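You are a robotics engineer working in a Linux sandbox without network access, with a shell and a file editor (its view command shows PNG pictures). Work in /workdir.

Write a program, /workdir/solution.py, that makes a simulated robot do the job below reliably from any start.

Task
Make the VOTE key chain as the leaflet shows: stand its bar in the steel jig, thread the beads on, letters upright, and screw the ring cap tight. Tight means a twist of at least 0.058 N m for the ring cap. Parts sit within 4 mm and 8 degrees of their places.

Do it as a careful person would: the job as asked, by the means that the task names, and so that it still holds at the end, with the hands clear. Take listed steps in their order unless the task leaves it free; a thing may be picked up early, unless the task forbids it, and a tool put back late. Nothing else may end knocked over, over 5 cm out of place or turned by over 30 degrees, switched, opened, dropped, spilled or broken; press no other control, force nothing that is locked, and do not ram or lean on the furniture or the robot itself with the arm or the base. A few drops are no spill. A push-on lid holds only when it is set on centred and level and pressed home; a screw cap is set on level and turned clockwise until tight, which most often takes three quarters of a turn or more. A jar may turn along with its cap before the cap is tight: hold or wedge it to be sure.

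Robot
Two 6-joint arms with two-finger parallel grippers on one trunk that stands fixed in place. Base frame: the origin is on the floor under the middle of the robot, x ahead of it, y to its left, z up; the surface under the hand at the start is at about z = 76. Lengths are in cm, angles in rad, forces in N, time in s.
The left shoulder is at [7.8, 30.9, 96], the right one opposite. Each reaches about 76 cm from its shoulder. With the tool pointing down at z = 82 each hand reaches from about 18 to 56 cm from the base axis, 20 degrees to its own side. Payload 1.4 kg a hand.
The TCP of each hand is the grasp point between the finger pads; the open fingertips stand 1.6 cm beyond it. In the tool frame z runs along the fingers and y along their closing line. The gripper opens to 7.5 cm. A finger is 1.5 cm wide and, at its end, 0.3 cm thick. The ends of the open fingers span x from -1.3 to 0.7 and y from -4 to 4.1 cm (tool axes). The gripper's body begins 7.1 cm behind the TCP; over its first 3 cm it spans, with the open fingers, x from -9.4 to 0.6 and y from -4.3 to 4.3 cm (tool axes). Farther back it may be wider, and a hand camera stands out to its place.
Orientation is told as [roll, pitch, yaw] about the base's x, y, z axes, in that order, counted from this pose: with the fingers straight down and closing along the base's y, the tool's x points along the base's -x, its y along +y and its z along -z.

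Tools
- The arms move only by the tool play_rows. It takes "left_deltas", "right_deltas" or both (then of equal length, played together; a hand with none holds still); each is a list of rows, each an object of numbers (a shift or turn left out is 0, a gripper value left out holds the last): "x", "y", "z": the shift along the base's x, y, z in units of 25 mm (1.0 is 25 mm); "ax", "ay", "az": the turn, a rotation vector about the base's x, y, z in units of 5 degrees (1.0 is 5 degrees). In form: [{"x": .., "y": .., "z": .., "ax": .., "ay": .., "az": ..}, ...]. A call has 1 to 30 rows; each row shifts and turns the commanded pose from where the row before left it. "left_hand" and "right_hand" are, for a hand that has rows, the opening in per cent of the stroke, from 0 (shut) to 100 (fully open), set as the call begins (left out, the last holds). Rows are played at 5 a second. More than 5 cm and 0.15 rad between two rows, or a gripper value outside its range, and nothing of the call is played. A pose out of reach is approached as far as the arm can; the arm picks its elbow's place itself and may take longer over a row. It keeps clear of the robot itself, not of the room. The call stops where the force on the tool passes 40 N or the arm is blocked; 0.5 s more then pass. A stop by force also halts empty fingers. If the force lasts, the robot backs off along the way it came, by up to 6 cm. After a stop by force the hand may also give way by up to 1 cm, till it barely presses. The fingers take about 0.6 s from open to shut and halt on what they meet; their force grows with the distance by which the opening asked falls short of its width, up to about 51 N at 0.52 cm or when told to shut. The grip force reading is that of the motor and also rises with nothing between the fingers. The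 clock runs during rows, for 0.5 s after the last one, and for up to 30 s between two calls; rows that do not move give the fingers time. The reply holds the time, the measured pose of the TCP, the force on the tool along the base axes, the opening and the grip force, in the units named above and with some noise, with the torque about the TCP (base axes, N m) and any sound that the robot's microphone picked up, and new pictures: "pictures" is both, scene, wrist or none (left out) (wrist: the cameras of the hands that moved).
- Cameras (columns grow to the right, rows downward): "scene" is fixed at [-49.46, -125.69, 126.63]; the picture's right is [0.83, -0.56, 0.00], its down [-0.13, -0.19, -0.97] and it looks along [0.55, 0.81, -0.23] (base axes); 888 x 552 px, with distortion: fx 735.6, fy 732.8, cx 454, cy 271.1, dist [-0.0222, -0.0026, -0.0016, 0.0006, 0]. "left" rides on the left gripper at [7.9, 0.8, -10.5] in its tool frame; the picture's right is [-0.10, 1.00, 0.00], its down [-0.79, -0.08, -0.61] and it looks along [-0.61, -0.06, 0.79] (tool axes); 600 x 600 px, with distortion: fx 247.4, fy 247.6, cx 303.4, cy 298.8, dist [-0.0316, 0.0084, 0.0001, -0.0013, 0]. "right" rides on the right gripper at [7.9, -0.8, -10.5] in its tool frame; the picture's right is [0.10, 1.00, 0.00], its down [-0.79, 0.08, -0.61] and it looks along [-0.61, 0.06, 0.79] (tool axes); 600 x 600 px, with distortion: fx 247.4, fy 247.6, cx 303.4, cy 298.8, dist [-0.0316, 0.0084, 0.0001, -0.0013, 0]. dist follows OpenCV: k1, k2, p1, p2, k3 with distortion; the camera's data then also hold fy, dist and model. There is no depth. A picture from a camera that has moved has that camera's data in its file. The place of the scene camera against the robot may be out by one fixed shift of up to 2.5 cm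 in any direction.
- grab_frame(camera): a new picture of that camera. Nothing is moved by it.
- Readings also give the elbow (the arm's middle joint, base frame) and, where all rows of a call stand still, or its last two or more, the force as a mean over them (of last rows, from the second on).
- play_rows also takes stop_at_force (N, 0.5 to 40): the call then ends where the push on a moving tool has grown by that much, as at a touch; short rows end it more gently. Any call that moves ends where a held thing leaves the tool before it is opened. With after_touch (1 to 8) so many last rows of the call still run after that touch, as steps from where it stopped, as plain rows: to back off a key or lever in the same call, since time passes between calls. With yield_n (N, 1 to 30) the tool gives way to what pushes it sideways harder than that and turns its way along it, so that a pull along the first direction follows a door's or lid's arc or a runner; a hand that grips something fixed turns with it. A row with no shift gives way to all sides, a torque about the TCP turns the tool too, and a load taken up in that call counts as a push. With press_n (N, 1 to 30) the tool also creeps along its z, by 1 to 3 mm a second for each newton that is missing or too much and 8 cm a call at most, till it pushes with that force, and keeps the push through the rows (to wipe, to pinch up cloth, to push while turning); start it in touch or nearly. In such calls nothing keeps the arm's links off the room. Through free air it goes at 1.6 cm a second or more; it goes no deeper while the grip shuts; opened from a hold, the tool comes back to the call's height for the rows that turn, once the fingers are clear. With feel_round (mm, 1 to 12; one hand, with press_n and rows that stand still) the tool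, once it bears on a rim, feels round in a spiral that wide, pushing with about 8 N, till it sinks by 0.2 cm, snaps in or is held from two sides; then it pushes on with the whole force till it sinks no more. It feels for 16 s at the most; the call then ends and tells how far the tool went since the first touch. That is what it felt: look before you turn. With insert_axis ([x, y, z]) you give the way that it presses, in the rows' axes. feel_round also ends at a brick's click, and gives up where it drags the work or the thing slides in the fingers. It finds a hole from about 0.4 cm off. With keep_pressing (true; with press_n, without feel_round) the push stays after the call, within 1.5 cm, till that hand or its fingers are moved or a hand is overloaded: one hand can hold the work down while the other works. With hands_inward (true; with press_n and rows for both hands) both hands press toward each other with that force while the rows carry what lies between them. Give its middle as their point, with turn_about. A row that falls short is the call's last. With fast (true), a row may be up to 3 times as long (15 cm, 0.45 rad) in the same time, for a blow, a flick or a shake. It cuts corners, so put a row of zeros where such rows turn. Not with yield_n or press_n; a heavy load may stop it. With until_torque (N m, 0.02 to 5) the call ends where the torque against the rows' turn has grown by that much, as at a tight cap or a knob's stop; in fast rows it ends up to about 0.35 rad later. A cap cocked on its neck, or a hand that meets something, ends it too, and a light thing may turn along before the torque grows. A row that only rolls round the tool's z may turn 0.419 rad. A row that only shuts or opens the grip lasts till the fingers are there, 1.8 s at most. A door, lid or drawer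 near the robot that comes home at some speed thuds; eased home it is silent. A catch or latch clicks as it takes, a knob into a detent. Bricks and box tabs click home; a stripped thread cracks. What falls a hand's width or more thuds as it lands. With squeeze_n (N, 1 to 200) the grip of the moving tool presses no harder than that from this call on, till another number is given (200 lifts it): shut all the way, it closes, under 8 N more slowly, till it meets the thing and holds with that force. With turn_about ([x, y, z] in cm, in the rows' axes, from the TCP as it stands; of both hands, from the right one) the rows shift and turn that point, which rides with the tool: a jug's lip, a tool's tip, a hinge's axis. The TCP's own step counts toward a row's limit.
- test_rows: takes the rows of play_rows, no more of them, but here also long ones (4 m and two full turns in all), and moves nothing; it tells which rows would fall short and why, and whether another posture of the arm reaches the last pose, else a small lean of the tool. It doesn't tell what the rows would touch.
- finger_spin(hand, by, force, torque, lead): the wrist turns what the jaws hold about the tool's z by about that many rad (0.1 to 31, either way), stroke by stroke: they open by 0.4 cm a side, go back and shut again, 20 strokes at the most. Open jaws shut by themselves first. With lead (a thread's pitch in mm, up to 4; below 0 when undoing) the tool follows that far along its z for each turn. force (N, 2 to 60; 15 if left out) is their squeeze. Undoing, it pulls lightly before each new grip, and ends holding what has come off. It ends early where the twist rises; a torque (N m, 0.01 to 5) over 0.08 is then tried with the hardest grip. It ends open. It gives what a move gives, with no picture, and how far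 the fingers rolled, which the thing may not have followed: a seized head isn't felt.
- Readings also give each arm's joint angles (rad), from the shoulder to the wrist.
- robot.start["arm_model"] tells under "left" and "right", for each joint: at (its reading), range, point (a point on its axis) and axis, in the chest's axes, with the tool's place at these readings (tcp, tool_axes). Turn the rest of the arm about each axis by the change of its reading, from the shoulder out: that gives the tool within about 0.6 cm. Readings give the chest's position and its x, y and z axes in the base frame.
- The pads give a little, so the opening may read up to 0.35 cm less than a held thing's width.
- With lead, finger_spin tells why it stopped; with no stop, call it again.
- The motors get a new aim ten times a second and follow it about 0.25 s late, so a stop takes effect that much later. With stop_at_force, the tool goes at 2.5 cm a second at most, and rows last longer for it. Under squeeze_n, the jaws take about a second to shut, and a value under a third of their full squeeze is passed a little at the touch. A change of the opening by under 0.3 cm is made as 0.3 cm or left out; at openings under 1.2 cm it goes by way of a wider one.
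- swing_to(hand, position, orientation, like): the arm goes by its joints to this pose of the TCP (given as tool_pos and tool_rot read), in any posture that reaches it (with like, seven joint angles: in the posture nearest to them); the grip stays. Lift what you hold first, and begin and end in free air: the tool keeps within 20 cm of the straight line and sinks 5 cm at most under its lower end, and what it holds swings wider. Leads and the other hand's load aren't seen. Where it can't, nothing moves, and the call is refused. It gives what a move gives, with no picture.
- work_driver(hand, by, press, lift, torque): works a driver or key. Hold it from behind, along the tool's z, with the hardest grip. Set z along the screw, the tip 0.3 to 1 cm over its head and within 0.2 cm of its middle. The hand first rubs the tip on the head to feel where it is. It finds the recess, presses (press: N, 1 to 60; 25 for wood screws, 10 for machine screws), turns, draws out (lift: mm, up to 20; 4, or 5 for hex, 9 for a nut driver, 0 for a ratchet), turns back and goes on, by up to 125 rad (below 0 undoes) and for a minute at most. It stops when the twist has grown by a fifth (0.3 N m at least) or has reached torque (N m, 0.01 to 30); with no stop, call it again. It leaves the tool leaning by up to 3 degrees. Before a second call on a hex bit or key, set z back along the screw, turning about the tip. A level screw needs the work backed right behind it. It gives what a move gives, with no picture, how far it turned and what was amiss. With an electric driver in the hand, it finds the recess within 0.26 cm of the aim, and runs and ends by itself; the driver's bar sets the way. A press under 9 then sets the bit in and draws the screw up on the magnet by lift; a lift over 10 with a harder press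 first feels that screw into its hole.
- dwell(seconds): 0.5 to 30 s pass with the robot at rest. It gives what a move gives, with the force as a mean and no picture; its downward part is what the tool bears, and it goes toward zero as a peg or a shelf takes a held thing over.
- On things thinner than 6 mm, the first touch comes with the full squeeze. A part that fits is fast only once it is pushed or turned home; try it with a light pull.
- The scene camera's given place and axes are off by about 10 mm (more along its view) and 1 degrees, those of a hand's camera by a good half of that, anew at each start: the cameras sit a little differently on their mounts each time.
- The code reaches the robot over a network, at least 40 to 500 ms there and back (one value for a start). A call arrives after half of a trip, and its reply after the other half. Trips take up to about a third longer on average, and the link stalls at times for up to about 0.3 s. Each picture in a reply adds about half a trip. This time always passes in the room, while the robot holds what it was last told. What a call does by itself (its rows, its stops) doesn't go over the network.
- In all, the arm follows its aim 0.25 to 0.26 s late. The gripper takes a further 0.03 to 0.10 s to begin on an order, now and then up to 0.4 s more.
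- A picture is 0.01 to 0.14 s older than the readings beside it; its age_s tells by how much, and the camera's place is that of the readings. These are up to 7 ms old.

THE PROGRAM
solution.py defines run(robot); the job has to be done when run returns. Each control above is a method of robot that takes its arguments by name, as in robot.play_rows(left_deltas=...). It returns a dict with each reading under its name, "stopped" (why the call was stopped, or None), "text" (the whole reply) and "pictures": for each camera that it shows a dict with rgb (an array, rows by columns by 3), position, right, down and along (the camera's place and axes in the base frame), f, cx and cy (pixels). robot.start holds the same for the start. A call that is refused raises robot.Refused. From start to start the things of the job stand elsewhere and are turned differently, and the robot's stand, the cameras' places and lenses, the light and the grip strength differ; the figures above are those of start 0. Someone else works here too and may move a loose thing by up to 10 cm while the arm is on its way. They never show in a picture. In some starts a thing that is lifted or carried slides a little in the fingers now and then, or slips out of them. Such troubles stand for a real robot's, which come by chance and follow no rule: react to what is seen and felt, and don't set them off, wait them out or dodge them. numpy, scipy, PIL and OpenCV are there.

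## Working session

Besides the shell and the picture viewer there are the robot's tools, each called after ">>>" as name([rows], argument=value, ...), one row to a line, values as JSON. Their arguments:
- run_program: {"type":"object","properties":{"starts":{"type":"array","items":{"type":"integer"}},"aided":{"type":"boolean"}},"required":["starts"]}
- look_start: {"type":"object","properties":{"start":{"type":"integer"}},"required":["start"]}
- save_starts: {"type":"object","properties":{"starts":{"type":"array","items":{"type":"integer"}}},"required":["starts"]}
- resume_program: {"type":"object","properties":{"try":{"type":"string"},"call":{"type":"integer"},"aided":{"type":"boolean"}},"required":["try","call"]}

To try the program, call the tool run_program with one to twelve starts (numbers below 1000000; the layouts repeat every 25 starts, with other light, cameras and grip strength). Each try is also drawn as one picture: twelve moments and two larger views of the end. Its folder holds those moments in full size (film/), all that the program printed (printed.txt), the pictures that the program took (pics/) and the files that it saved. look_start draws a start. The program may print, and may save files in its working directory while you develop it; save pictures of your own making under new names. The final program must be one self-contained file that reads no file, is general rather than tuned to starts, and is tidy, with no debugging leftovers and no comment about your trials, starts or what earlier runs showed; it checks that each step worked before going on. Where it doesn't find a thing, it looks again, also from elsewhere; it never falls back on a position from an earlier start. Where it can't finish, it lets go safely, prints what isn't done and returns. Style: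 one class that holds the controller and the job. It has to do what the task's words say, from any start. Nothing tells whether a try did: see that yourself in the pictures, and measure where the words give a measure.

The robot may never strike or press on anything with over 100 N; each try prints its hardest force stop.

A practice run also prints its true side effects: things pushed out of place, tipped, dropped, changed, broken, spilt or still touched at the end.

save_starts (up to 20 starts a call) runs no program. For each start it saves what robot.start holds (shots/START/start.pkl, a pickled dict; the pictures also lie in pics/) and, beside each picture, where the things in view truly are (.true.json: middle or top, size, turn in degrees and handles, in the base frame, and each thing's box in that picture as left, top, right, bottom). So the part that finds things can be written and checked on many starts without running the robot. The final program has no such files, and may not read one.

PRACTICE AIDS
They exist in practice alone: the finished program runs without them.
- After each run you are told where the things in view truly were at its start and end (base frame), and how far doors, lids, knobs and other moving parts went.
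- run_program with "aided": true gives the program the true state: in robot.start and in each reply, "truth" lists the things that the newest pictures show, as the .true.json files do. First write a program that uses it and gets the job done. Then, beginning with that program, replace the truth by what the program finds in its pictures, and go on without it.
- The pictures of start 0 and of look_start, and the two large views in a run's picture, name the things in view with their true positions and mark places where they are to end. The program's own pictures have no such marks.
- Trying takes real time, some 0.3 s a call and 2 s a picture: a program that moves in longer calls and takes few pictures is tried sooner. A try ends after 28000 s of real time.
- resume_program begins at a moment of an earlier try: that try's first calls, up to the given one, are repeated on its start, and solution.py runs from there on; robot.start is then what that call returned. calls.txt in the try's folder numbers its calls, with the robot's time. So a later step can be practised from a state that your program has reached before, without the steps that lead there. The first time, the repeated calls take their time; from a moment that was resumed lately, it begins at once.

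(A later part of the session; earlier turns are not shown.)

>>> run_program(starts=[3,5,6,8,9,10,11,12,13,14], aided=true)

```text
start 3: the program ran to its end; ended at 107 s after 64 calls; force stops 0; side effects: none; picture: runs/012_start3/film.png
truly, at the start (base frame, cm): beading jig middle [45.4, -5.5, 77.1], turned 37.0 degrees; key chain bar middle [48.6, 6.2, 83.2], turned -90.0 degrees; round bead middle [53.4, 21.2, 76.8], turned -164.0 degrees; gold e bead middle [39.6, 25.3, 76.8], turned -43.0 degrees; red t bead middle [43.4, 25.8, 77.6], turned -85.0 degrees; silver o bead middle [48.6, 25.8, 77.6], turned -76.0 degrees; blue v bead middle [43.5, 8.8, 77.6], turned 104.0 degrees; round bead middle [45.0, 20.1, 77.5], turned -60.0 degrees; ring cap middle [39.6, 15.5, 76.5], turned -173.0 degrees; bead board middle [46.0, 16.0, 77.0], turned -90.0 degrees; key chain leaflet middle [61.0, 5.0, 90.5], turned -90.0 degrees
truly, at the end (base frame, cm): beading jig middle [48.5, -13.7, 77.1], turned 36.0 degrees; key chain bar middle [48.6, 6.2, 83.2], turned -90.0 degrees; round bead middle [53.4, 21.2, 76.8], turned -164.0 degrees; gold e bead middle [39.6, 25.3, 76.8], turned -43.0 degrees; red t bead middle [43.4, 25.8, 77.6], turned -85.0 degrees; silver o bead middle [48.6, 25.8, 77.6], turned -76.0 degrees; blue v bead middle [43.5, 8.8, 77.6], turned 104.0 degrees; round bead middle [45.0, 20.1, 77.5], turned -60.0 degrees; ring cap middle [39.6, 15.5, 76.5], turned -173.0 degrees; key chain leaflet middle [61.0, 5.0, 90.5], turned -90.0 degrees; bead board middle [46.0, 16.0, 77.0], turned -90.0 degrees; charm mould middle [74.5, -8.0, 76.4], turned -90.0 degrees; charm mould left edge middle [74.5, -1.8, 76.2], turned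 to 0.0 degrees (shut 0.0, open 80.0); charm mould right edge middle [74.5, -14.3, 76.2], turned to -0.0 degrees (shut 0.0, open 80.0); round flag charm middle [77.2, -3.8, 76.5], turned -90.0 degrees; white resin blank middle [77.3, -11.8, 76.5], turned -90.0 degrees
truly, parts that move: kitchen scale tare button slides from 0 (shut) to 2 (open) mm: -0 at the start, -0 to -0 on the way, -0 at the end; letter mould left edge turns from 0 (shut) to 80 (open) degrees: 0 at the start, 0 to 0 on the way, 0 at the end; charm mould right edge turns from 0 (shut) to 80 (open) degrees: -0 at the start, -0 to -0 on the way, -0 at the end; charm mould left edge turns from 0 (shut) to 80 (open) degrees: 0 at the start, 0 to 0 on the way, 0 at the end
 68, in g
    try: r=f(self,*a,**k)
           ~^^^^^^^^^^^^^
  File "/workdir/dev/main.py", line 1252, in survey
    self.map_bench()
    ~~~~~~~~~~~~~~^^
  File "/workdir/dev/wrap.py", line 68, in g
    try: r=f(self,*a,**k)
           ~^^^^^^^^^^^^^
  File "/workdir/dev/main.py", line 1225, in map_bench
    raise RuntimeError("the jig is not to be seen")
RuntimeError: the jig is not to be seen

calls 64 t 106 cpu 26

start 5: the program ran to its end; ended at 92 s after 64 calls; force stops 0; side effects: none; picture: runs/012_start5/film.png
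truly, at the start (base frame, cm): beading jig middle [44.6, -14.7, 77.1], turned 44.0 degrees; key chain bar middle [48.6, -3.8, 83.2], turned -90.0 degrees; round bead middle [39.8, 7.1, 76.7], turned -3.0 degrees; gold e bead middle [51.9, 19.7, 76.8], turned 32.0 degrees; red t bead middle [41.3, 20.0, 76.8], turned -120.0 degrees; silver o bead middle [38.9, 1.9, 76.8], turned -83.0 degrees; blue v bead middle [44.2, 0.4, 77.6], turned 160.0 degrees; round bead middle [45.3, -5.9, 77.5], turned 163.0 degrees; ring cap middle [41.2, -6.7, 76.7], turned 79.0 degrees; bead board middle [46.0, 6.0, 77.0], turned -90.0 degrees; key chain leaflet middle [61.0, -5.0, 90.5], turned -90.0 degrees; kitchen scale tare button middle [65.9, 26.5, 77.9], slid to -0.0 (shut 0.0, open 0.2)
truly, at the end (base frame, cm): beading jig middle [44.6, -14.7, 77.1], turned 44.0 degrees; key chain bar middle [48.6, -3.8, 83.2], turned -90.0 degrees; round bead middle [39.8, 7.1, 76.7], turned -3.0 degrees; gold e bead middle [51.9, 19.7, 76.8], turned 32.0 degrees; red t bead middle [41.3, 20.0, 76.8], turned -120.0 degrees; silver o bead middle [38.9, 1.9, 76.8], turned -83.0 degrees; blue v bead middle [44.2, 0.4, 77.6], turned 160.0 degrees; round bead middle [45.3, -5.9, 77.5], turned 163.0 degrees; ring cap middle [41.2, -6.7, 76.7], turned 79.0 degrees; key chain leaflet middle [61.0, -5.0, 90.5], turned -90.0 degrees; bead board middle [46.0, 6.0, 77.0], turned -90.0 degrees; stir stick middle [48.4, 58.2, 76.1], turned -94.0 degrees; stir stick middle [51.6, 59.0, 76.1], turned -89.0 degrees; letter mould right edge middle [74.4, -1.8, 76.5], turned to 0.0 degrees (shut 0.0, open 80.0); stir stick middle [54.8, 58.2, 76.1], turned -92.0 degrees; stir stick middle [58.0, 59.0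, 76.1], turned -87.0 degrees
truly, parts that move: kitchen scale tare button slides from 0 (shut) to 2 (open) mm: -0 at the start, -0 to -0 on the way, -0 at the end; charm mould right edge turns from 0 (shut) to 80 (open) degrees: -0 at the start, -0 to -0 on the way, -0 at the end; letter mould left edge turns from 0 (shut) to 80 (open) degrees: 0 at the start, 0 to 0 on the way, 0 at the end; letter mould right edge turns from 0 (shut) to 80 (open) degrees: 0 at the start, 0 to 0 on the way, 0 at the end
jig [0 0 0] bar [0 0 0] first round [0 0 1] last round [0 0 1] O [0 1 1] cap [0 1 0] E [1 0 0] V [0 1 1] T [0 0 1]
missing []
calls 64 t 92 cpu 39

start 6: the program ran to its end; ended at 104 s after 65 calls; force stops 0; side effects: none; picture: runs/012_start6/film.png
truly, at the start (base frame, cm): beading jig middle [38.9, -29.1, 77.1], turned -101.0 degrees; key chain bar middle [43.6, -13.8, 83.2], turned -90.0 degrees; round bead middle [43.4, -4.7, 77.5], turned -79.0 degrees; gold e bead middle [48.0, -7.9, 76.8], turned 0.0 degrees; red t bead middle [38.4, 5.8, 77.6], turned -85.0 degrees; silver o bead middle [34.6, -6.3, 76.8], turned -128.0 degrees; blue v bead middle [34.2, -1.1, 76.8], turned -110.0 degrees; round bead middle [46.0, -18.0, 76.7], turned -47.0 degrees; ring cap middle [45.4, 0.3, 77.2], turned 54.0 degrees; key chain leaflet middle [56.0, -15.0, 90.5], turned -90.0 degrees; bead board middle [41.0, -4.0, 77.0], turned -90.0 degrees; kitchen scale tare button middle [60.9, 16.5, 77.9], slid to -0.0 (shut 0.0, open 0.2); charm mould middle [69.5, -28.0, 76.4], turned -90.0 degrees
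truly, at the end (base frame, cm): beading jig middle [38.9, -29.1, 77.1], turned -101.0 degrees; key chain bar middle [43.6, -13.8, 83.2], turned -90.0 degrees; round bead middle [43.4, -4.7, 77.5], turned -79.0 degrees; gold e bead middle [48.0, -7.9, 76.8], turned 0.0 degrees; red t bead middle [38.4, 5.8, 77.6], turned -85.0 degrees; silver o bead middle [34.6, -6.3, 76.8], turned -128.0 degrees; blue v bead middle [34.2, -1.1, 76.8], turned -110.0 degrees; round bead middle [46.0, -18.0, 76.7], turned -47.0 degrees; ring cap middle [45.4, 0.3, 77.2], turned 54.0 degrees; key chain leaflet middle [56.0, -15.0, 90.5], turned -90.0 degrees; bead board middle [41.0, -4.0, 77.0], turned -90.0 degrees; stir stick middle [49.8, 48.2, 76.1], turned -92.0 degrees; stir stick middle [53.0, 49.0, 76.1], turned -87.0 degrees; charm mould middle [69.5, -28.0, 76.4], turned -90.0 degrees; charm mould right edge middle [69.5, -34.3, 76.2], turned to -0.0 degrees (shut 0.0, open 80.0); white resin blank middle [72.3, -31.8, 76.5], turned -90.0 degrees
truly, parts that move: kitchen scale tare button slides from 0 (shut) to 2 (open) mm: -0 at the start, -0 to -0 on the way, -0 at the end; charm mould left edge turns from 0 (shut) to 80 (open) degrees: 0 at the start, 0 to 0 on the way, 0 at the end; charm mould right edge turns from 0 (shut) to 80 (open) degrees: -0 at the start, -0 to -0 on the way, -0 at the end; letter mould left edge turns from 0 (shut) to 80 (open) degrees: 0 at the start, 0 to 0 on the way, 0 at the end
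jig [0 0 0] bar [ 0  0 -1] first round [0 0 0] last round [0 0 0] V [1 1 1] O [0 0 1] E [0 0 1] T [0 0 1] cap [0 1 0]
missing []
calls 65 t 104 cpu 47

start 8: the program ran to its end; ended at 156 s after 72 calls; force stops 0; side effects: none; picture: runs/012_start8/film.png
truly, at the start (base frame, cm): beading jig middle [45.4, -7.4, 77.1], turned 2.0 degrees; key chain bar middle [48.6, 1.2, 83.2], turned -90.0 degrees; round bead middle [37.4, 18.2, 76.8], turned 131.0 degrees; gold e bead middle [46.1, 6.0, 77.6], turned 170.0 degrees; red t bead middle [49.8, 24.8, 76.8], turned 66.0 degrees; silver o bead middle [53.7, 19.4, 76.8], turned -92.0 degrees; blue v bead middle [40.1, 14.7, 77.3], turned 144.0 degrees; round bead middle [37.0, 8.0, 76.7], turned -140.0 degrees; ring cap middle [47.9, 16.0, 77.3], turned -59.0 degrees; bead board middle [46.0, 11.0, 77.0], turned -90.0 degrees; key chain leaflet middle [60.1, -7.0, 90.5], turned -91.0 degrees; kitchen scale tare button middle [65.9, 31.5, 77.9], slid to -0.0 (shut 0.0, open 0.2)
truly, at the end (base frame, cm): beading jig middle [45.4, -7.4, 77.1], turned 2.0 degrees; key chain bar middle [48.6, 1.2, 83.2], turned -90.0 degrees; round bead middle [37.4, 18.2, 76.8], turned 131.0 degrees; gold e bead middle [46.1, 6.0, 77.6], turned 170.0 degrees; red t bead middle [49.8, 24.8, 76.8], turned 66.0 degrees; silver o bead middle [53.7, 19.4, 76.8], turned -92.0 degrees; blue v bead middle [40.1, 14.7, 77.3], turned 144.0 degrees; round bead middle [37.0, 8.0, 76.7], turned -140.0 degrees; ring cap middle [47.9, 16.0, 77.3], turned -59.0 degrees; silver key clip middle [45.5, -71.1, 76.2], turned -90.0 degrees; bead board middle [46.0, 11.0, 77.0], turned -90.0 degrees; kitchen scale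 tare button middle [65.9, 31.5, 77.9], slid to -0.0 (shut 0.0, open 0.2); brass key clip middle [44.5, -75.6, 76.2], turned -90.0 degrees; art brush middle [64.5, -59.0, 76.5], turned -88.0 degrees; coaster mould middle [70.0, -38.5, 76.8], turned -90.0 degrees
truly, parts that move: kitchen scale tare button slides from 0 (shut) to 2 (open) mm: -0 at the start, -0 to -0 on the way, -0 at the end; letter mould left edge turns from 0 (shut) to 80 (open) degrees: 0 at the start, 0 to 0 on the way, 0 at the end; letter mould right edge turns from 0 (shut) to 80 (open) degrees: 0 at the start, 0 to 0 on the way, 0 at the end; charm mould left edge turns from 0 (shut) to 80 (open) degrees: 0 at the start, 0 to 0 on the way, 0 at the end
jig [ 0 -1  0] bar [0 0 0] cap [1 0 1] first round [0 0 0] O [1 0 0] T [1 0 0] V [ 0 -1  0] E [0 0 1] last round [1 0 0]
missing []
calls 72 t 156 cpu 67

start 9: the program ran to its end; ended at 108 s after 64 calls; force stops 0; side effects: none; picture: runs/012_start9/film.png
truly, at the start (base frame, cm): beading jig middle [47.6, -16.7, 77.1], turned -111.0 degrees; key chain bar middle [48.6, -3.8, 83.2], turned -90.0 degrees; round bead middle [46.8, 12.4, 77.5], turned -69.0 degrees; gold e bead middle [48.6, 3.0, 77.6], turned -102.0 degrees; red t bead middle [39.1, 12.7, 76.8], turned 34.0 degrees; silver o bead middle [47.9, 19.7, 76.8], turned 76.0 degrees; blue v bead middle [39.7, 3.6, 76.8], turned 113.0 degrees; round bead middle [40.1, -7.4, 76.7], turned -170.0 degrees; ring cap middle [40.0, -2.3, 76.6], turned -178.0 degrees; bead board middle [46.0, 6.0, 77.0], turned -90.0 degrees; key chain leaflet middle [61.0, -5.0, 90.5], turned -90.0 degrees; kitchen scale tare button middle [65.9, 26.5, 77.9],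 slid to -0.0 (shut 0.0, open 0.2)
truly, at the end (base frame, cm): beading jig middle [47.6, -16.7, 77.1], turned -111.0 degrees; key chain bar middle [48.6, -3.8, 83.2], turned -90.0 degrees; round bead middle [46.8, 12.4, 77.5], turned -69.0 degrees; gold e bead middle [48.6, 3.0, 77.6], turned -102.0 degrees; red t bead middle [39.1, 12.7, 76.8], turned 34.0 degrees; silver o bead middle [47.9, 19.7, 76.8], turned 76.0 degrees; blue v bead middle [39.7, 3.6, 76.8], turned 113.0 degrees; round bead middle [40.1, -7.4, 76.7], turned -170.0 degrees; ring cap middle [40.0, -2.3, 76.6], turned -178.0 degrees; key chain leaflet middle [61.0, -5.0, 90.5], turned -90.0 degrees; bead board middle [46.0, 6.0, 77.0], turned -90.0 degrees; charm mould middle [74.5, -18.0, 76.4], turned -90.0 degrees; charm mould left edge middle [74.5, -11.8, 76.2], turned to 0.0 degrees (shut 0.0, open 80.0); charm mould right edge middle [74.5, -24.3, 76.2], turned to -0.0 degrees (shut 0.0, open 80.0); stir stick middle [48.4, 58.2, 76.1], turned -94.0 degrees; round flag charm middle [77.2, -13.8, 76.5], turned -90.0 degrees
truly, parts that move: kitchen scale tare button slides from 0 (shut) to 2 (open) mm: -0 at the start, -0 to -0 on the way, -0 at the end; charm mould right edge turns from 0 (shut) to 80 (open) degrees: -0 at the start, -0 to -0 on the way, -0 at the end; letter mould left edge turns from 0 (shut) to 80 (open) degrees: 0 at the start, 0 to 0 on the way, 0 at the end; charm mould left edge turns from 0 (shut) to 80 (open) degrees: 0 at the start, 0 to 0 on the way, 0 at the end
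jig [-1  0  0] bar [0 0 0] first round [0 1 0] last round [0 1 1] cap [-1  1  1] O [0 1 1] V [-1  1  1] T [0 1 1] E [0 0 1]
missing []
calls 64 t 108 cpu 41

start 10: the program ran to its end; ended at 268 s after 128 calls; force stops 0; side effects: none; picture: runs/012_start10/film.png
truly, at the start (base frame, cm): beading jig middle [46.9, -15.1, 77.1], turned 139.0 degrees; key chain bar middle [48.6, 1.2, 83.2], turned -90.0 degrees; round bead middle [43.5, 6.8, 77.5], turned 67.0 degrees; gold e bead middle [50.1, 11.6, 77.6], turned 168.0 degrees; red t bead middle [39.2, 14.1, 76.8], turned 26.0 degrees; silver o bead middle [46.4, 25.0, 76.8], turned 84.0 degrees; blue v bead middle [58.9, 25.8, 76.8], turned 152.0 degrees; round bead middle [43.0, 10.5, 77.5], turned -102.0 degrees; ring cap middle [44.2, -2.4, 76.7], turned 99.0 degrees; stir stick middle [48.4, 63.2, 76.1], turned -94.0 degrees; bead board middle [46.0, 11.0, 77.0], turned -90.0 degrees; key chain leaflet middle [61.0, 0.0, 90.5], turned -90.0 degrees; stir stick middle [51.6, 64.0, 76.1], turned -89.0 degrees; stir stick middle [54.8, 63.2, 76.1], turned -92.0 degrees; stir stick middle [58.0, 64.0, 76.1], turned -87.0 degrees
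truly, at the end (base frame, cm): beading jig middle [46.9, -15.1, 77.1], turned 139.0 degrees; key chain bar middle [48.6, 1.2, 83.2], turned -90.0 degrees; round bead middle [43.5, 6.8, 77.5], turned 67.0 degrees; gold e bead middle [47.1, 11.5, 77.6], turned 167.0 degrees; red t bead middle [39.2, 14.1, 76.8], turned 26.0 degrees; silver o bead middle [46.4, 25.0, 76.8], turned 84.0 degrees; blue v bead middle [58.9, 25.8, 76.8], turned 152.0 degrees; round bead middle [43.0, 10.5, 77.5], turned -102.0 degrees; ring cap middle [44.2, -2.4, 76.7], turned 99.0 degrees; key chain leaflet middle [61.0, 0.0, 90.5], turned -90.0 degrees; charm mould right edge middle [74.5, -19.3, 76.2], turned to -0.0 degrees (shut 0.0, open 80.0); charm mould middle [74.5, -13.0, 76.4], turned -90.0 degrees; bead board middle [46.0, 11.0, 77.0], turned -90.0 degrees; coaster mould middle [70.0, -38.5, 76.8], turned -90.0 degrees; white resin blank middle [77.3, -16.8, 76.5], turned -90.0 degrees; round flag charm middle [77.2, -8.8, 76.5], turned -90.0 degrees
truly, parts that move: kitchen scale tare button slides from 0 (shut) to 2 (open) mm: -0 at the start, -0 to -0 on the way, -0 at the end; charm mould right edge turns from 0 (shut) to 80 (open) degrees: -0 at the start, -0 to -0 on the way, -0 at the end; letter mould left edge turns from 0 (shut) to 80 (open) degrees: 0 at the start, 0 to 0 on the way, 0 at the end; letter mould right edge turns from 0 (shut) to 80 (open) degrees: 0 at the start, 0 to 0 on the way, 0 at the end
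jig [0 0 0] bar [-1  1  0] first round [0 1 0] last round [0 1 1] T [0 1 1] V [-1  1  0] O [0 1 0] cap [0 1 1] E [0 0 0]
missing []
calls 128 t 268 cpu 92

start 11: the program ran to its end; ended at 96 s after 64 calls; force stops 0; side effects: none; picture: runs/012_start11/film.png
truly, at the start (base frame, cm): beading jig middle [38.6, -9.5, 77.1], turned 3.0 degrees; key chain bar middle [43.6, 1.2, 83.2], turned -90.0 degrees; round bead middle [39.0, 19.6, 77.5], turned 43.0 degrees; gold e bead middle [41.1, 8.9, 77.6], turned 135.0 degrees; red t bead middle [40.1, 24.7, 76.8], turned 36.0 degrees; silver o bead middle [36.0, 25.0, 76.8], turned 148.0 degrees; blue v bead middle [34.7, 8.8, 76.8], turned -41.0 degrees; round bead middle [40.6, 1.2, 77.5], turned -116.0 degrees; ring cap middle [34.9, -2.1, 76.5], turned 4.0 degrees; bead board middle [41.0, 11.0, 77.0], turned -90.0 degrees; key chain leaflet middle [56.0, 0.0, 90.5], turned -90.0 degrees; kitchen scale tare button middle [60.9, 31.5, 77.9], slid to -0.0 (shut 0.0, open 0.2); letter mould left edge middle [69.3, 16.6, 76.5], turned to 0.0 degrees (shut 0.0, open 80.0); letter mould middle [69.5, 10.0, 76.5], turned -90.0 degrees
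truly, at the end (base frame, cm): beading jig middle [38.6, -9.5, 77.1], turned 3.0 degrees; key chain bar middle [43.6, 1.2, 83.2], turned -90.0 degrees; round bead middle [39.0, 19.6, 77.5], turned 43.0 degrees; gold e bead middle [41.1, 8.9, 77.6], turned 135.0 degrees; red t bead middle [40.1, 24.7, 76.8], turned 36.0 degrees; silver o bead middle [36.0, 25.0, 76.8], turned 148.0 degrees; blue v bead middle [34.7, 8.8, 76.8], turned -41.0 degrees; round bead middle [40.6, 1.2, 77.5], turned -116.0 degrees; ring cap middle [34.9, -2.1, 76.5], turned 4.0 degrees; key chain leaflet middle [56.0, 0.0, 90.5], turned -90.0 degrees; bead board middle [41.0, 11.0, 77.0], turned -90.0 degrees; stir stick middle [43.4, 63.2, 76.1], turned -94.0 degrees; stir stick middle [46.6, 64.0, 76.1], turned -89.0 degrees; stir stick middle [49.8, 63.2, 76.1], turned -92.0 degrees; stir stick middle [53.0, 64.0, 76.1], turned -87.0 degrees; letter mould middle [69.5, 10.0, 76.5], turned -90.0 degrees
truly, parts that move: kitchen scale tare button slides from 0 (shut) to 2 (open) mm: -0 at the start, -0 to -0 on the way, -0 at the end; letter mould left edge turns from 0 (shut) to 80 (open) degrees: 0 at the start, 0 to 0 on the way, 0 at the end; charm mould right edge turns from 0 (shut) to 80 (open) degrees: -0 at the start, -0 to -0 on the way, -0 at the end; letter mould right edge turns from 0 (shut) to 80 (open) degrees: 0 at the start, 0 to 0 on the way, 0 at the end
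jig [0 0 0] bar [0 0 0] first round [0 0 0] last round [0 0 0] O [1 0 0] E [0 0 1] T [1 0 0] V [0 1 1] cap [0 1 1]
missing []
calls 64 t 96 cpu 43

start 12: the program ran to its end; ended at 115 s after 65 calls; force stops 0; side effects: none; picture: runs/012_start12/film.png
truly, at the start (base frame, cm): beading jig middle [45.2, -28.7, 77.1], turned 100.0 degrees; key chain bar middle [48.6, -13.8, 83.2], turned -90.0 degrees; round bead middle [47.9, -6.0, 77.5], turned -104.0 degrees; gold e bead middle [39.2, -15.8, 76.8], turned -62.0 degrees; red t bead middle [40.8, 9.8, 76.8], turned -148.0 degrees; silver o bead middle [49.4, 8.3, 77.6], turned 157.0 degrees; blue v bead middle [43.4, -0.6, 77.6], turned -96.0 degrees; round bead middle [39.5, -7.8, 76.7], turned -179.0 degrees; ring cap middle [45.3, -12.2, 77.3], turned -62.0 degrees; stir stick middle [48.4, 48.2, 76.1], turned -94.0 degrees; stir stick middle [51.6, 49.0, 76.1], turned -89.0 degrees; stir stick middle [54.8, 48.2, 76.1], turned -92.0 degrees; key chain leaflet middle [60.6, -15.5, 90.5], turned -90.0 degrees; stir stick middle [58.0, 49.0, 76.1], turned -87.0 degrees; bead board middle [46.0, -4.0, 77.0], turned -90.0 degrees; mixing cup middle [70.0, 40.0, 80.3], turned -90.0 degrees
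truly, at the end (base frame, cm): beading jig middle [45.2, -28.7, 77.1], turned 100.0 degrees; key chain bar middle [48.6, -13.8, 83.2], turned -90.0 degrees; round bead middle [47.9, -6.0, 77.5], turned -104.0 degrees; gold e bead middle [39.2, -15.8, 76.8], turned -62.0 degrees; red t bead middle [40.8, 9.8, 76.8], turned -148.0 degrees; silver o bead middle [49.4, 8.3, 77.6], turned 157.0 degrees; blue v bead middle [43.4, -0.6, 77.6], turned -96.0 degrees; round bead middle [39.5, -7.8, 76.7], turned -179.0 degrees; ring cap middle [45.3, -12.2, 77.3], turned -62.0 degrees; key chain leaflet middle [60.6, -15.5, 90.5], turned -90.0 degrees; bead board middle [46.0, -4.0, 77.0], turned -90.0 degrees; stir stick middle [48.4, 48.2, 76.1], turned -94.0 degrees; stir stick middle [51.6, 49.0, 76.1], turned -89.0 degrees; stir stick middle [54.8, 48.2, 76.1], turned -92.0 degrees; stir stick middle [58.0, 49.0, 76.1], turned -87.0 degrees; coaster mould middle [70.0, -53.5, 76.8], turned -90.0 degrees
truly, parts that move: kitchen scale tare button slides from 0 (shut) to 2 (open) mm: -0 at the start, -0 to -0 on the way, -0 at the end; letter mould left edge turns from 0 (shut) to 80 (open) degrees: 0 at the start, 0 to 0 on the way, 0 at the end; charm mould left edge turns from 0 (shut) to 80 (open) degrees: 0 at the start, 0 to 0 on the way, 0 at the end; charm mould right edge turns from 0 (shut) to 80 (open) degrees: -0 at the start, -0 to -0 on the way, -0 at the end
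jig [0 0 0] bar [0 0 0] first round [0 0 0] last round [0 1 0] cap [0 1 1] E [0 0 1] T [0 1 0] V [0 0 1] O [0 1 0]
missing []
calls 65 t 115 cpu 56

start 13: the program ran to its end; ended at 101 s after 64 calls; force stops 0; side effects: none; picture: runs/012_start13/film.png
truly, at the start (base frame, cm): beading jig middle [46.9, -8.8, 77.1], turned 106.0 degrees; key chain bar middle [48.6, 6.2, 83.2], turned -90.0 degrees; round bead middle [40.1, 29.9, 76.7], turned 147.0 degrees; gold e bead middle [39.6, 2.2, 76.8], turned 39.0 degrees; red t bead middle [39.6, 20.7, 76.8], turned -6.0 degrees; silver o bead middle [52.1, 29.7, 76.8], turned -145.0 degrees; blue v bead middle [43.3, 22.6, 77.6], turned -127.0 degrees; round bead middle [46.8, 24.4, 77.5], turned 169.0 degrees; ring cap middle [50.9, 12.7, 77.0], turned -60.0 degrees; bead board middle [46.0, 16.0, 77.0], turned -90.0 degrees; key chain leaflet middle [61.0, 5.0, 90.5], turned -90.0 degrees; kitchen scale tare button middle [65.9, 36.5, 77.9], slid to -0.0 (shut 0.0, open 0.2)
truly, at the end (base frame, cm): beading jig middle [46.9, -8.8, 77.1], turned 106.0 degrees; key chain bar middle [48.6, 6.2, 83.2], turned -90.0 degrees; round bead middle [40.1, 29.9, 76.7], turned 147.0 degrees; gold e bead middle [39.6, 2.2, 76.8], turned 39.0 degrees; red t bead middle [39.6, 20.7, 76.8], turned -6.0 degrees; silver o bead middle [52.1, 29.7, 76.8], turned -145.0 degrees; blue v bead middle [43.3, 22.6, 77.6], turned -127.0 degrees; round bead middle [46.8, 24.4, 77.5], turned 169.0 degrees; ring cap middle [50.9, 12.7, 77.0], turned -60.0 degrees; key chain leaflet middle [61.0, 5.0, 90.5], turned -90.0 degrees; bead board middle [46.0, 16.0, 77.0], turned -90.0 degrees; charm mould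 middle [74.5, -8.0, 76.4], turned -90.0 degrees; charm mould right edge middle [74.5, -14.3, 76.2], turned to -0.0 degrees (shut 0.0, open 80.0); charm mould left edge middle [74.5, -1.8, 76.2], turned to 0.0 degrees (shut 0.0, open 80.0); white resin blank middle [77.3, -11.8, 76.5], turned -90.0 degrees; coaster mould middle [70.0, -33.5, 76.8], turned -90.0 degrees
truly, parts that move: kitchen scale tare button slides from 0 (shut) to 2 (open) mm: -0 at the start, -0 to -0 on the way, -0 at the end; silver key clip gate turns from 0 (shut) to 30 (open) degrees: -0 at the start, -0 to -0 on the way, -0 at the end; letter mould left edge turns from 0 (shut) to 80 (open) degrees: 0 at the start, 0 to 0 on the way, 0 at the end; charm mould right edge turns from 0 (shut) to 80 (open) degrees: -0 at the start, -0 to -0 on the way, -0 at the end; letter mould right edge turns from 0 (shut) to 80 (open) degrees: 0 at the start, 0 to 0 on the way, 0 at the end; charm mould left edge turns from 0 (shut) to 80 (open) degrees: 0 at the start, 0 to 0 on the way, 0 at the end
jig [0 0 0] bar [0 0 0] first round [0 0 1] E [0 0 1] last round [0 0 0] cap [0 0 1] O [0 0 1] V [0 0 1] T [0 0 1]
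missing []
calls 64 t 100 cpu 39

start 14: the program ran to its end; ended at 120 s after 64 calls; force stops 0; side effects: none; picture: runs/012_start14/film.png
truly, at the start (base frame, cm): beading jig middle [45.4, -9.5, 77.1], turned 39.0 degrees; key chain bar middle [46.9, 6.6, 83.2], turned -90.0 degrees; round bead middle [51.7, 6.8, 76.7], turned -6.0 degrees; gold e bead middle [51.7, 14.5, 76.8], turned 143.0 degrees; red t bead middle [41.4, 28.8, 77.6], turned 73.0 degrees; silver o bead middle [46.8, 26.2, 77.6], turned -76.0 degrees; blue v bead middle [44.4, 17.9, 77.6], turned -36.0 degrees; round bead middle [40.1, 2.0, 76.7], turned 164.0 degrees; ring cap middle [38.3, 14.0, 77.0], turned -98.0 degrees; bead board middle [44.2, 16.4, 77.0], turned -90.0 degrees; key chain leaflet middle [61.0, 5.0, 90.5], turned -90.0 degrees; kitchen scale tare button middle [65.9, 36.5, 77.9], slid to -0.0 (shut 0.0, open 0.2)
truly, at the end (base frame, cm): beading jig middle [45.4, -9.5, 77.1], turned 39.0 degrees; key chain bar middle [46.9, 6.6, 83.2], turned -90.0 degrees; round bead middle [51.7, 6.8, 76.7], turned -6.0 degrees; gold e bead middle [51.7, 14.5, 76.8], turned 143.0 degrees; red t bead middle [41.4, 28.8, 77.6], turned 73.0 degrees; silver o bead middle [46.7, 26.1, 77.6], turned -76.0 degrees; blue v bead middle [44.4, 17.9, 77.6], turned -36.0 degrees; round bead middle [40.1, 2.0, 76.7], turned 164.0 degrees; ring cap middle [38.3, 14.0, 77.0], turned -98.0 degrees; key chain leaflet middle [61.0, 5.0, 90.5], turned -90.0 degrees; bead board middle [44.2, 16.4, 77.0], turned -90.0 degrees; letter mould right edge middle [74.4, 8.2, 76.5], turned to 0.0 degrees (shut 0.0, open 80.0); coaster mould middle [70.0, -33.5, 76.8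], turned -90.0 degrees; letter mould middle [74.5, 15.0, 76.5], turned -90.0 degrees; kitchen scale tare button middle [65.9, 36.5, 77.9], slid to -0.0 (shut 0.0, open 0.2); letter mould left edge middle [74.3, 21.6, 76.5], turned to 0.0 degrees (shut 0.0, open 80.0)
truly, parts that move: kitchen scale tare button slides from 0 (shut) to 2 (open) mm: -0 at the start, -0 to -0 on the way, -0 at the end; letter mould left edge turns from 0 (shut) to 80 (open) degrees: 0 at the start, 0 to 0 on the way, 0 at the end; charm mould right edge turns from 0 (shut) to 80 (open) degrees: -0 at the start, -0 to -0 on the way, -0 at the end; letter mould right edge turns from 0 (shut) to 80 (open) degrees: 0 at the start, 0 to 0 on the way, 0 at the end
jig [-2  1  0] bar [-1  0  0] first round [-2  1  1] last round [-2  0  0] E [-1  0  1] cap [0 2 1] V [0 0 1] O [1 1 0] T [0 0 0]
missing []
calls 64 t 119 cpu 39
```

```bash
cd /workdir; wc -l dev/*.py; cat solution.py
```

```text
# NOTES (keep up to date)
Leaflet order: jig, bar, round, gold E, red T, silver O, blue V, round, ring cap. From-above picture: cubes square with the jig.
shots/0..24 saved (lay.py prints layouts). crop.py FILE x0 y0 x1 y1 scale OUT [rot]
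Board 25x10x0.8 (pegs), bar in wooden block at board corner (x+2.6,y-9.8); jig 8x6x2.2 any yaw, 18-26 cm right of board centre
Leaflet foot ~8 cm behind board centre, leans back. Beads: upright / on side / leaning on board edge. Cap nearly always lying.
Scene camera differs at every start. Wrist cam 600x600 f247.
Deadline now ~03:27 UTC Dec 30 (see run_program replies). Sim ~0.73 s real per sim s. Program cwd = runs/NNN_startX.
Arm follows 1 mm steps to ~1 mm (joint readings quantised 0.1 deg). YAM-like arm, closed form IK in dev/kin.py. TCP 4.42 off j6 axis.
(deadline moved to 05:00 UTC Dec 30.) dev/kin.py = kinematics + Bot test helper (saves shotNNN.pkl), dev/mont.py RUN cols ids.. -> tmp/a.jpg
Reported wrist-cam poses are ~0.5-1 cm / 2-4 deg off. Truth 'box' is not usable for PnP. Wrist pics: gripper fills lower half (view rotated 180).
Leaflet leans back; beads/cap can be close to it -> pitch tool forward (fingers' straight side faces camera, tool +x).
    48 dev/ba.py
    21 dev/cal.py
     4 dev/ed.py
    36 dev/errfit.py
    24 dev/fing.py
    71 dev/kin.py
  1533 dev/main.py
    11 dev/mklev.py
    11 dev/mont.py
    31 dev/off.py
    23 dev/offplan.py
    10 dev/ov.py
   293 dev/p1.py
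   319 dev/p2.py
   179 dev/p2b.py
   131 dev/p3.py
   244 dev/p4.py
   143 dev/p5.py
   148 dev/p6.py
    76 dev/p7.py
    29 dev/truecam.py
   123 dev/wrap.py
    33 dev/zoom.py
  3541 total
import sys; sys.path.insert(0,'/workdir/dev')
from wrap import *
@guarded
def run(robot):
    j=fresh(robot)
    j.survey(); print(compare(j)); print('missing',[n for n in BEADS+['bar','cap'] if n not in j.parts])
    j.park('left')
    save(j,'survey')
    pickle.dump([dict(vars(v),features=None,rgb=cv2.imencode('.png',v.rgb)[1],clear=cv2.imencode('.png',v.clear)[1]) for v in j.views],open('views.pkl','wb'))
```

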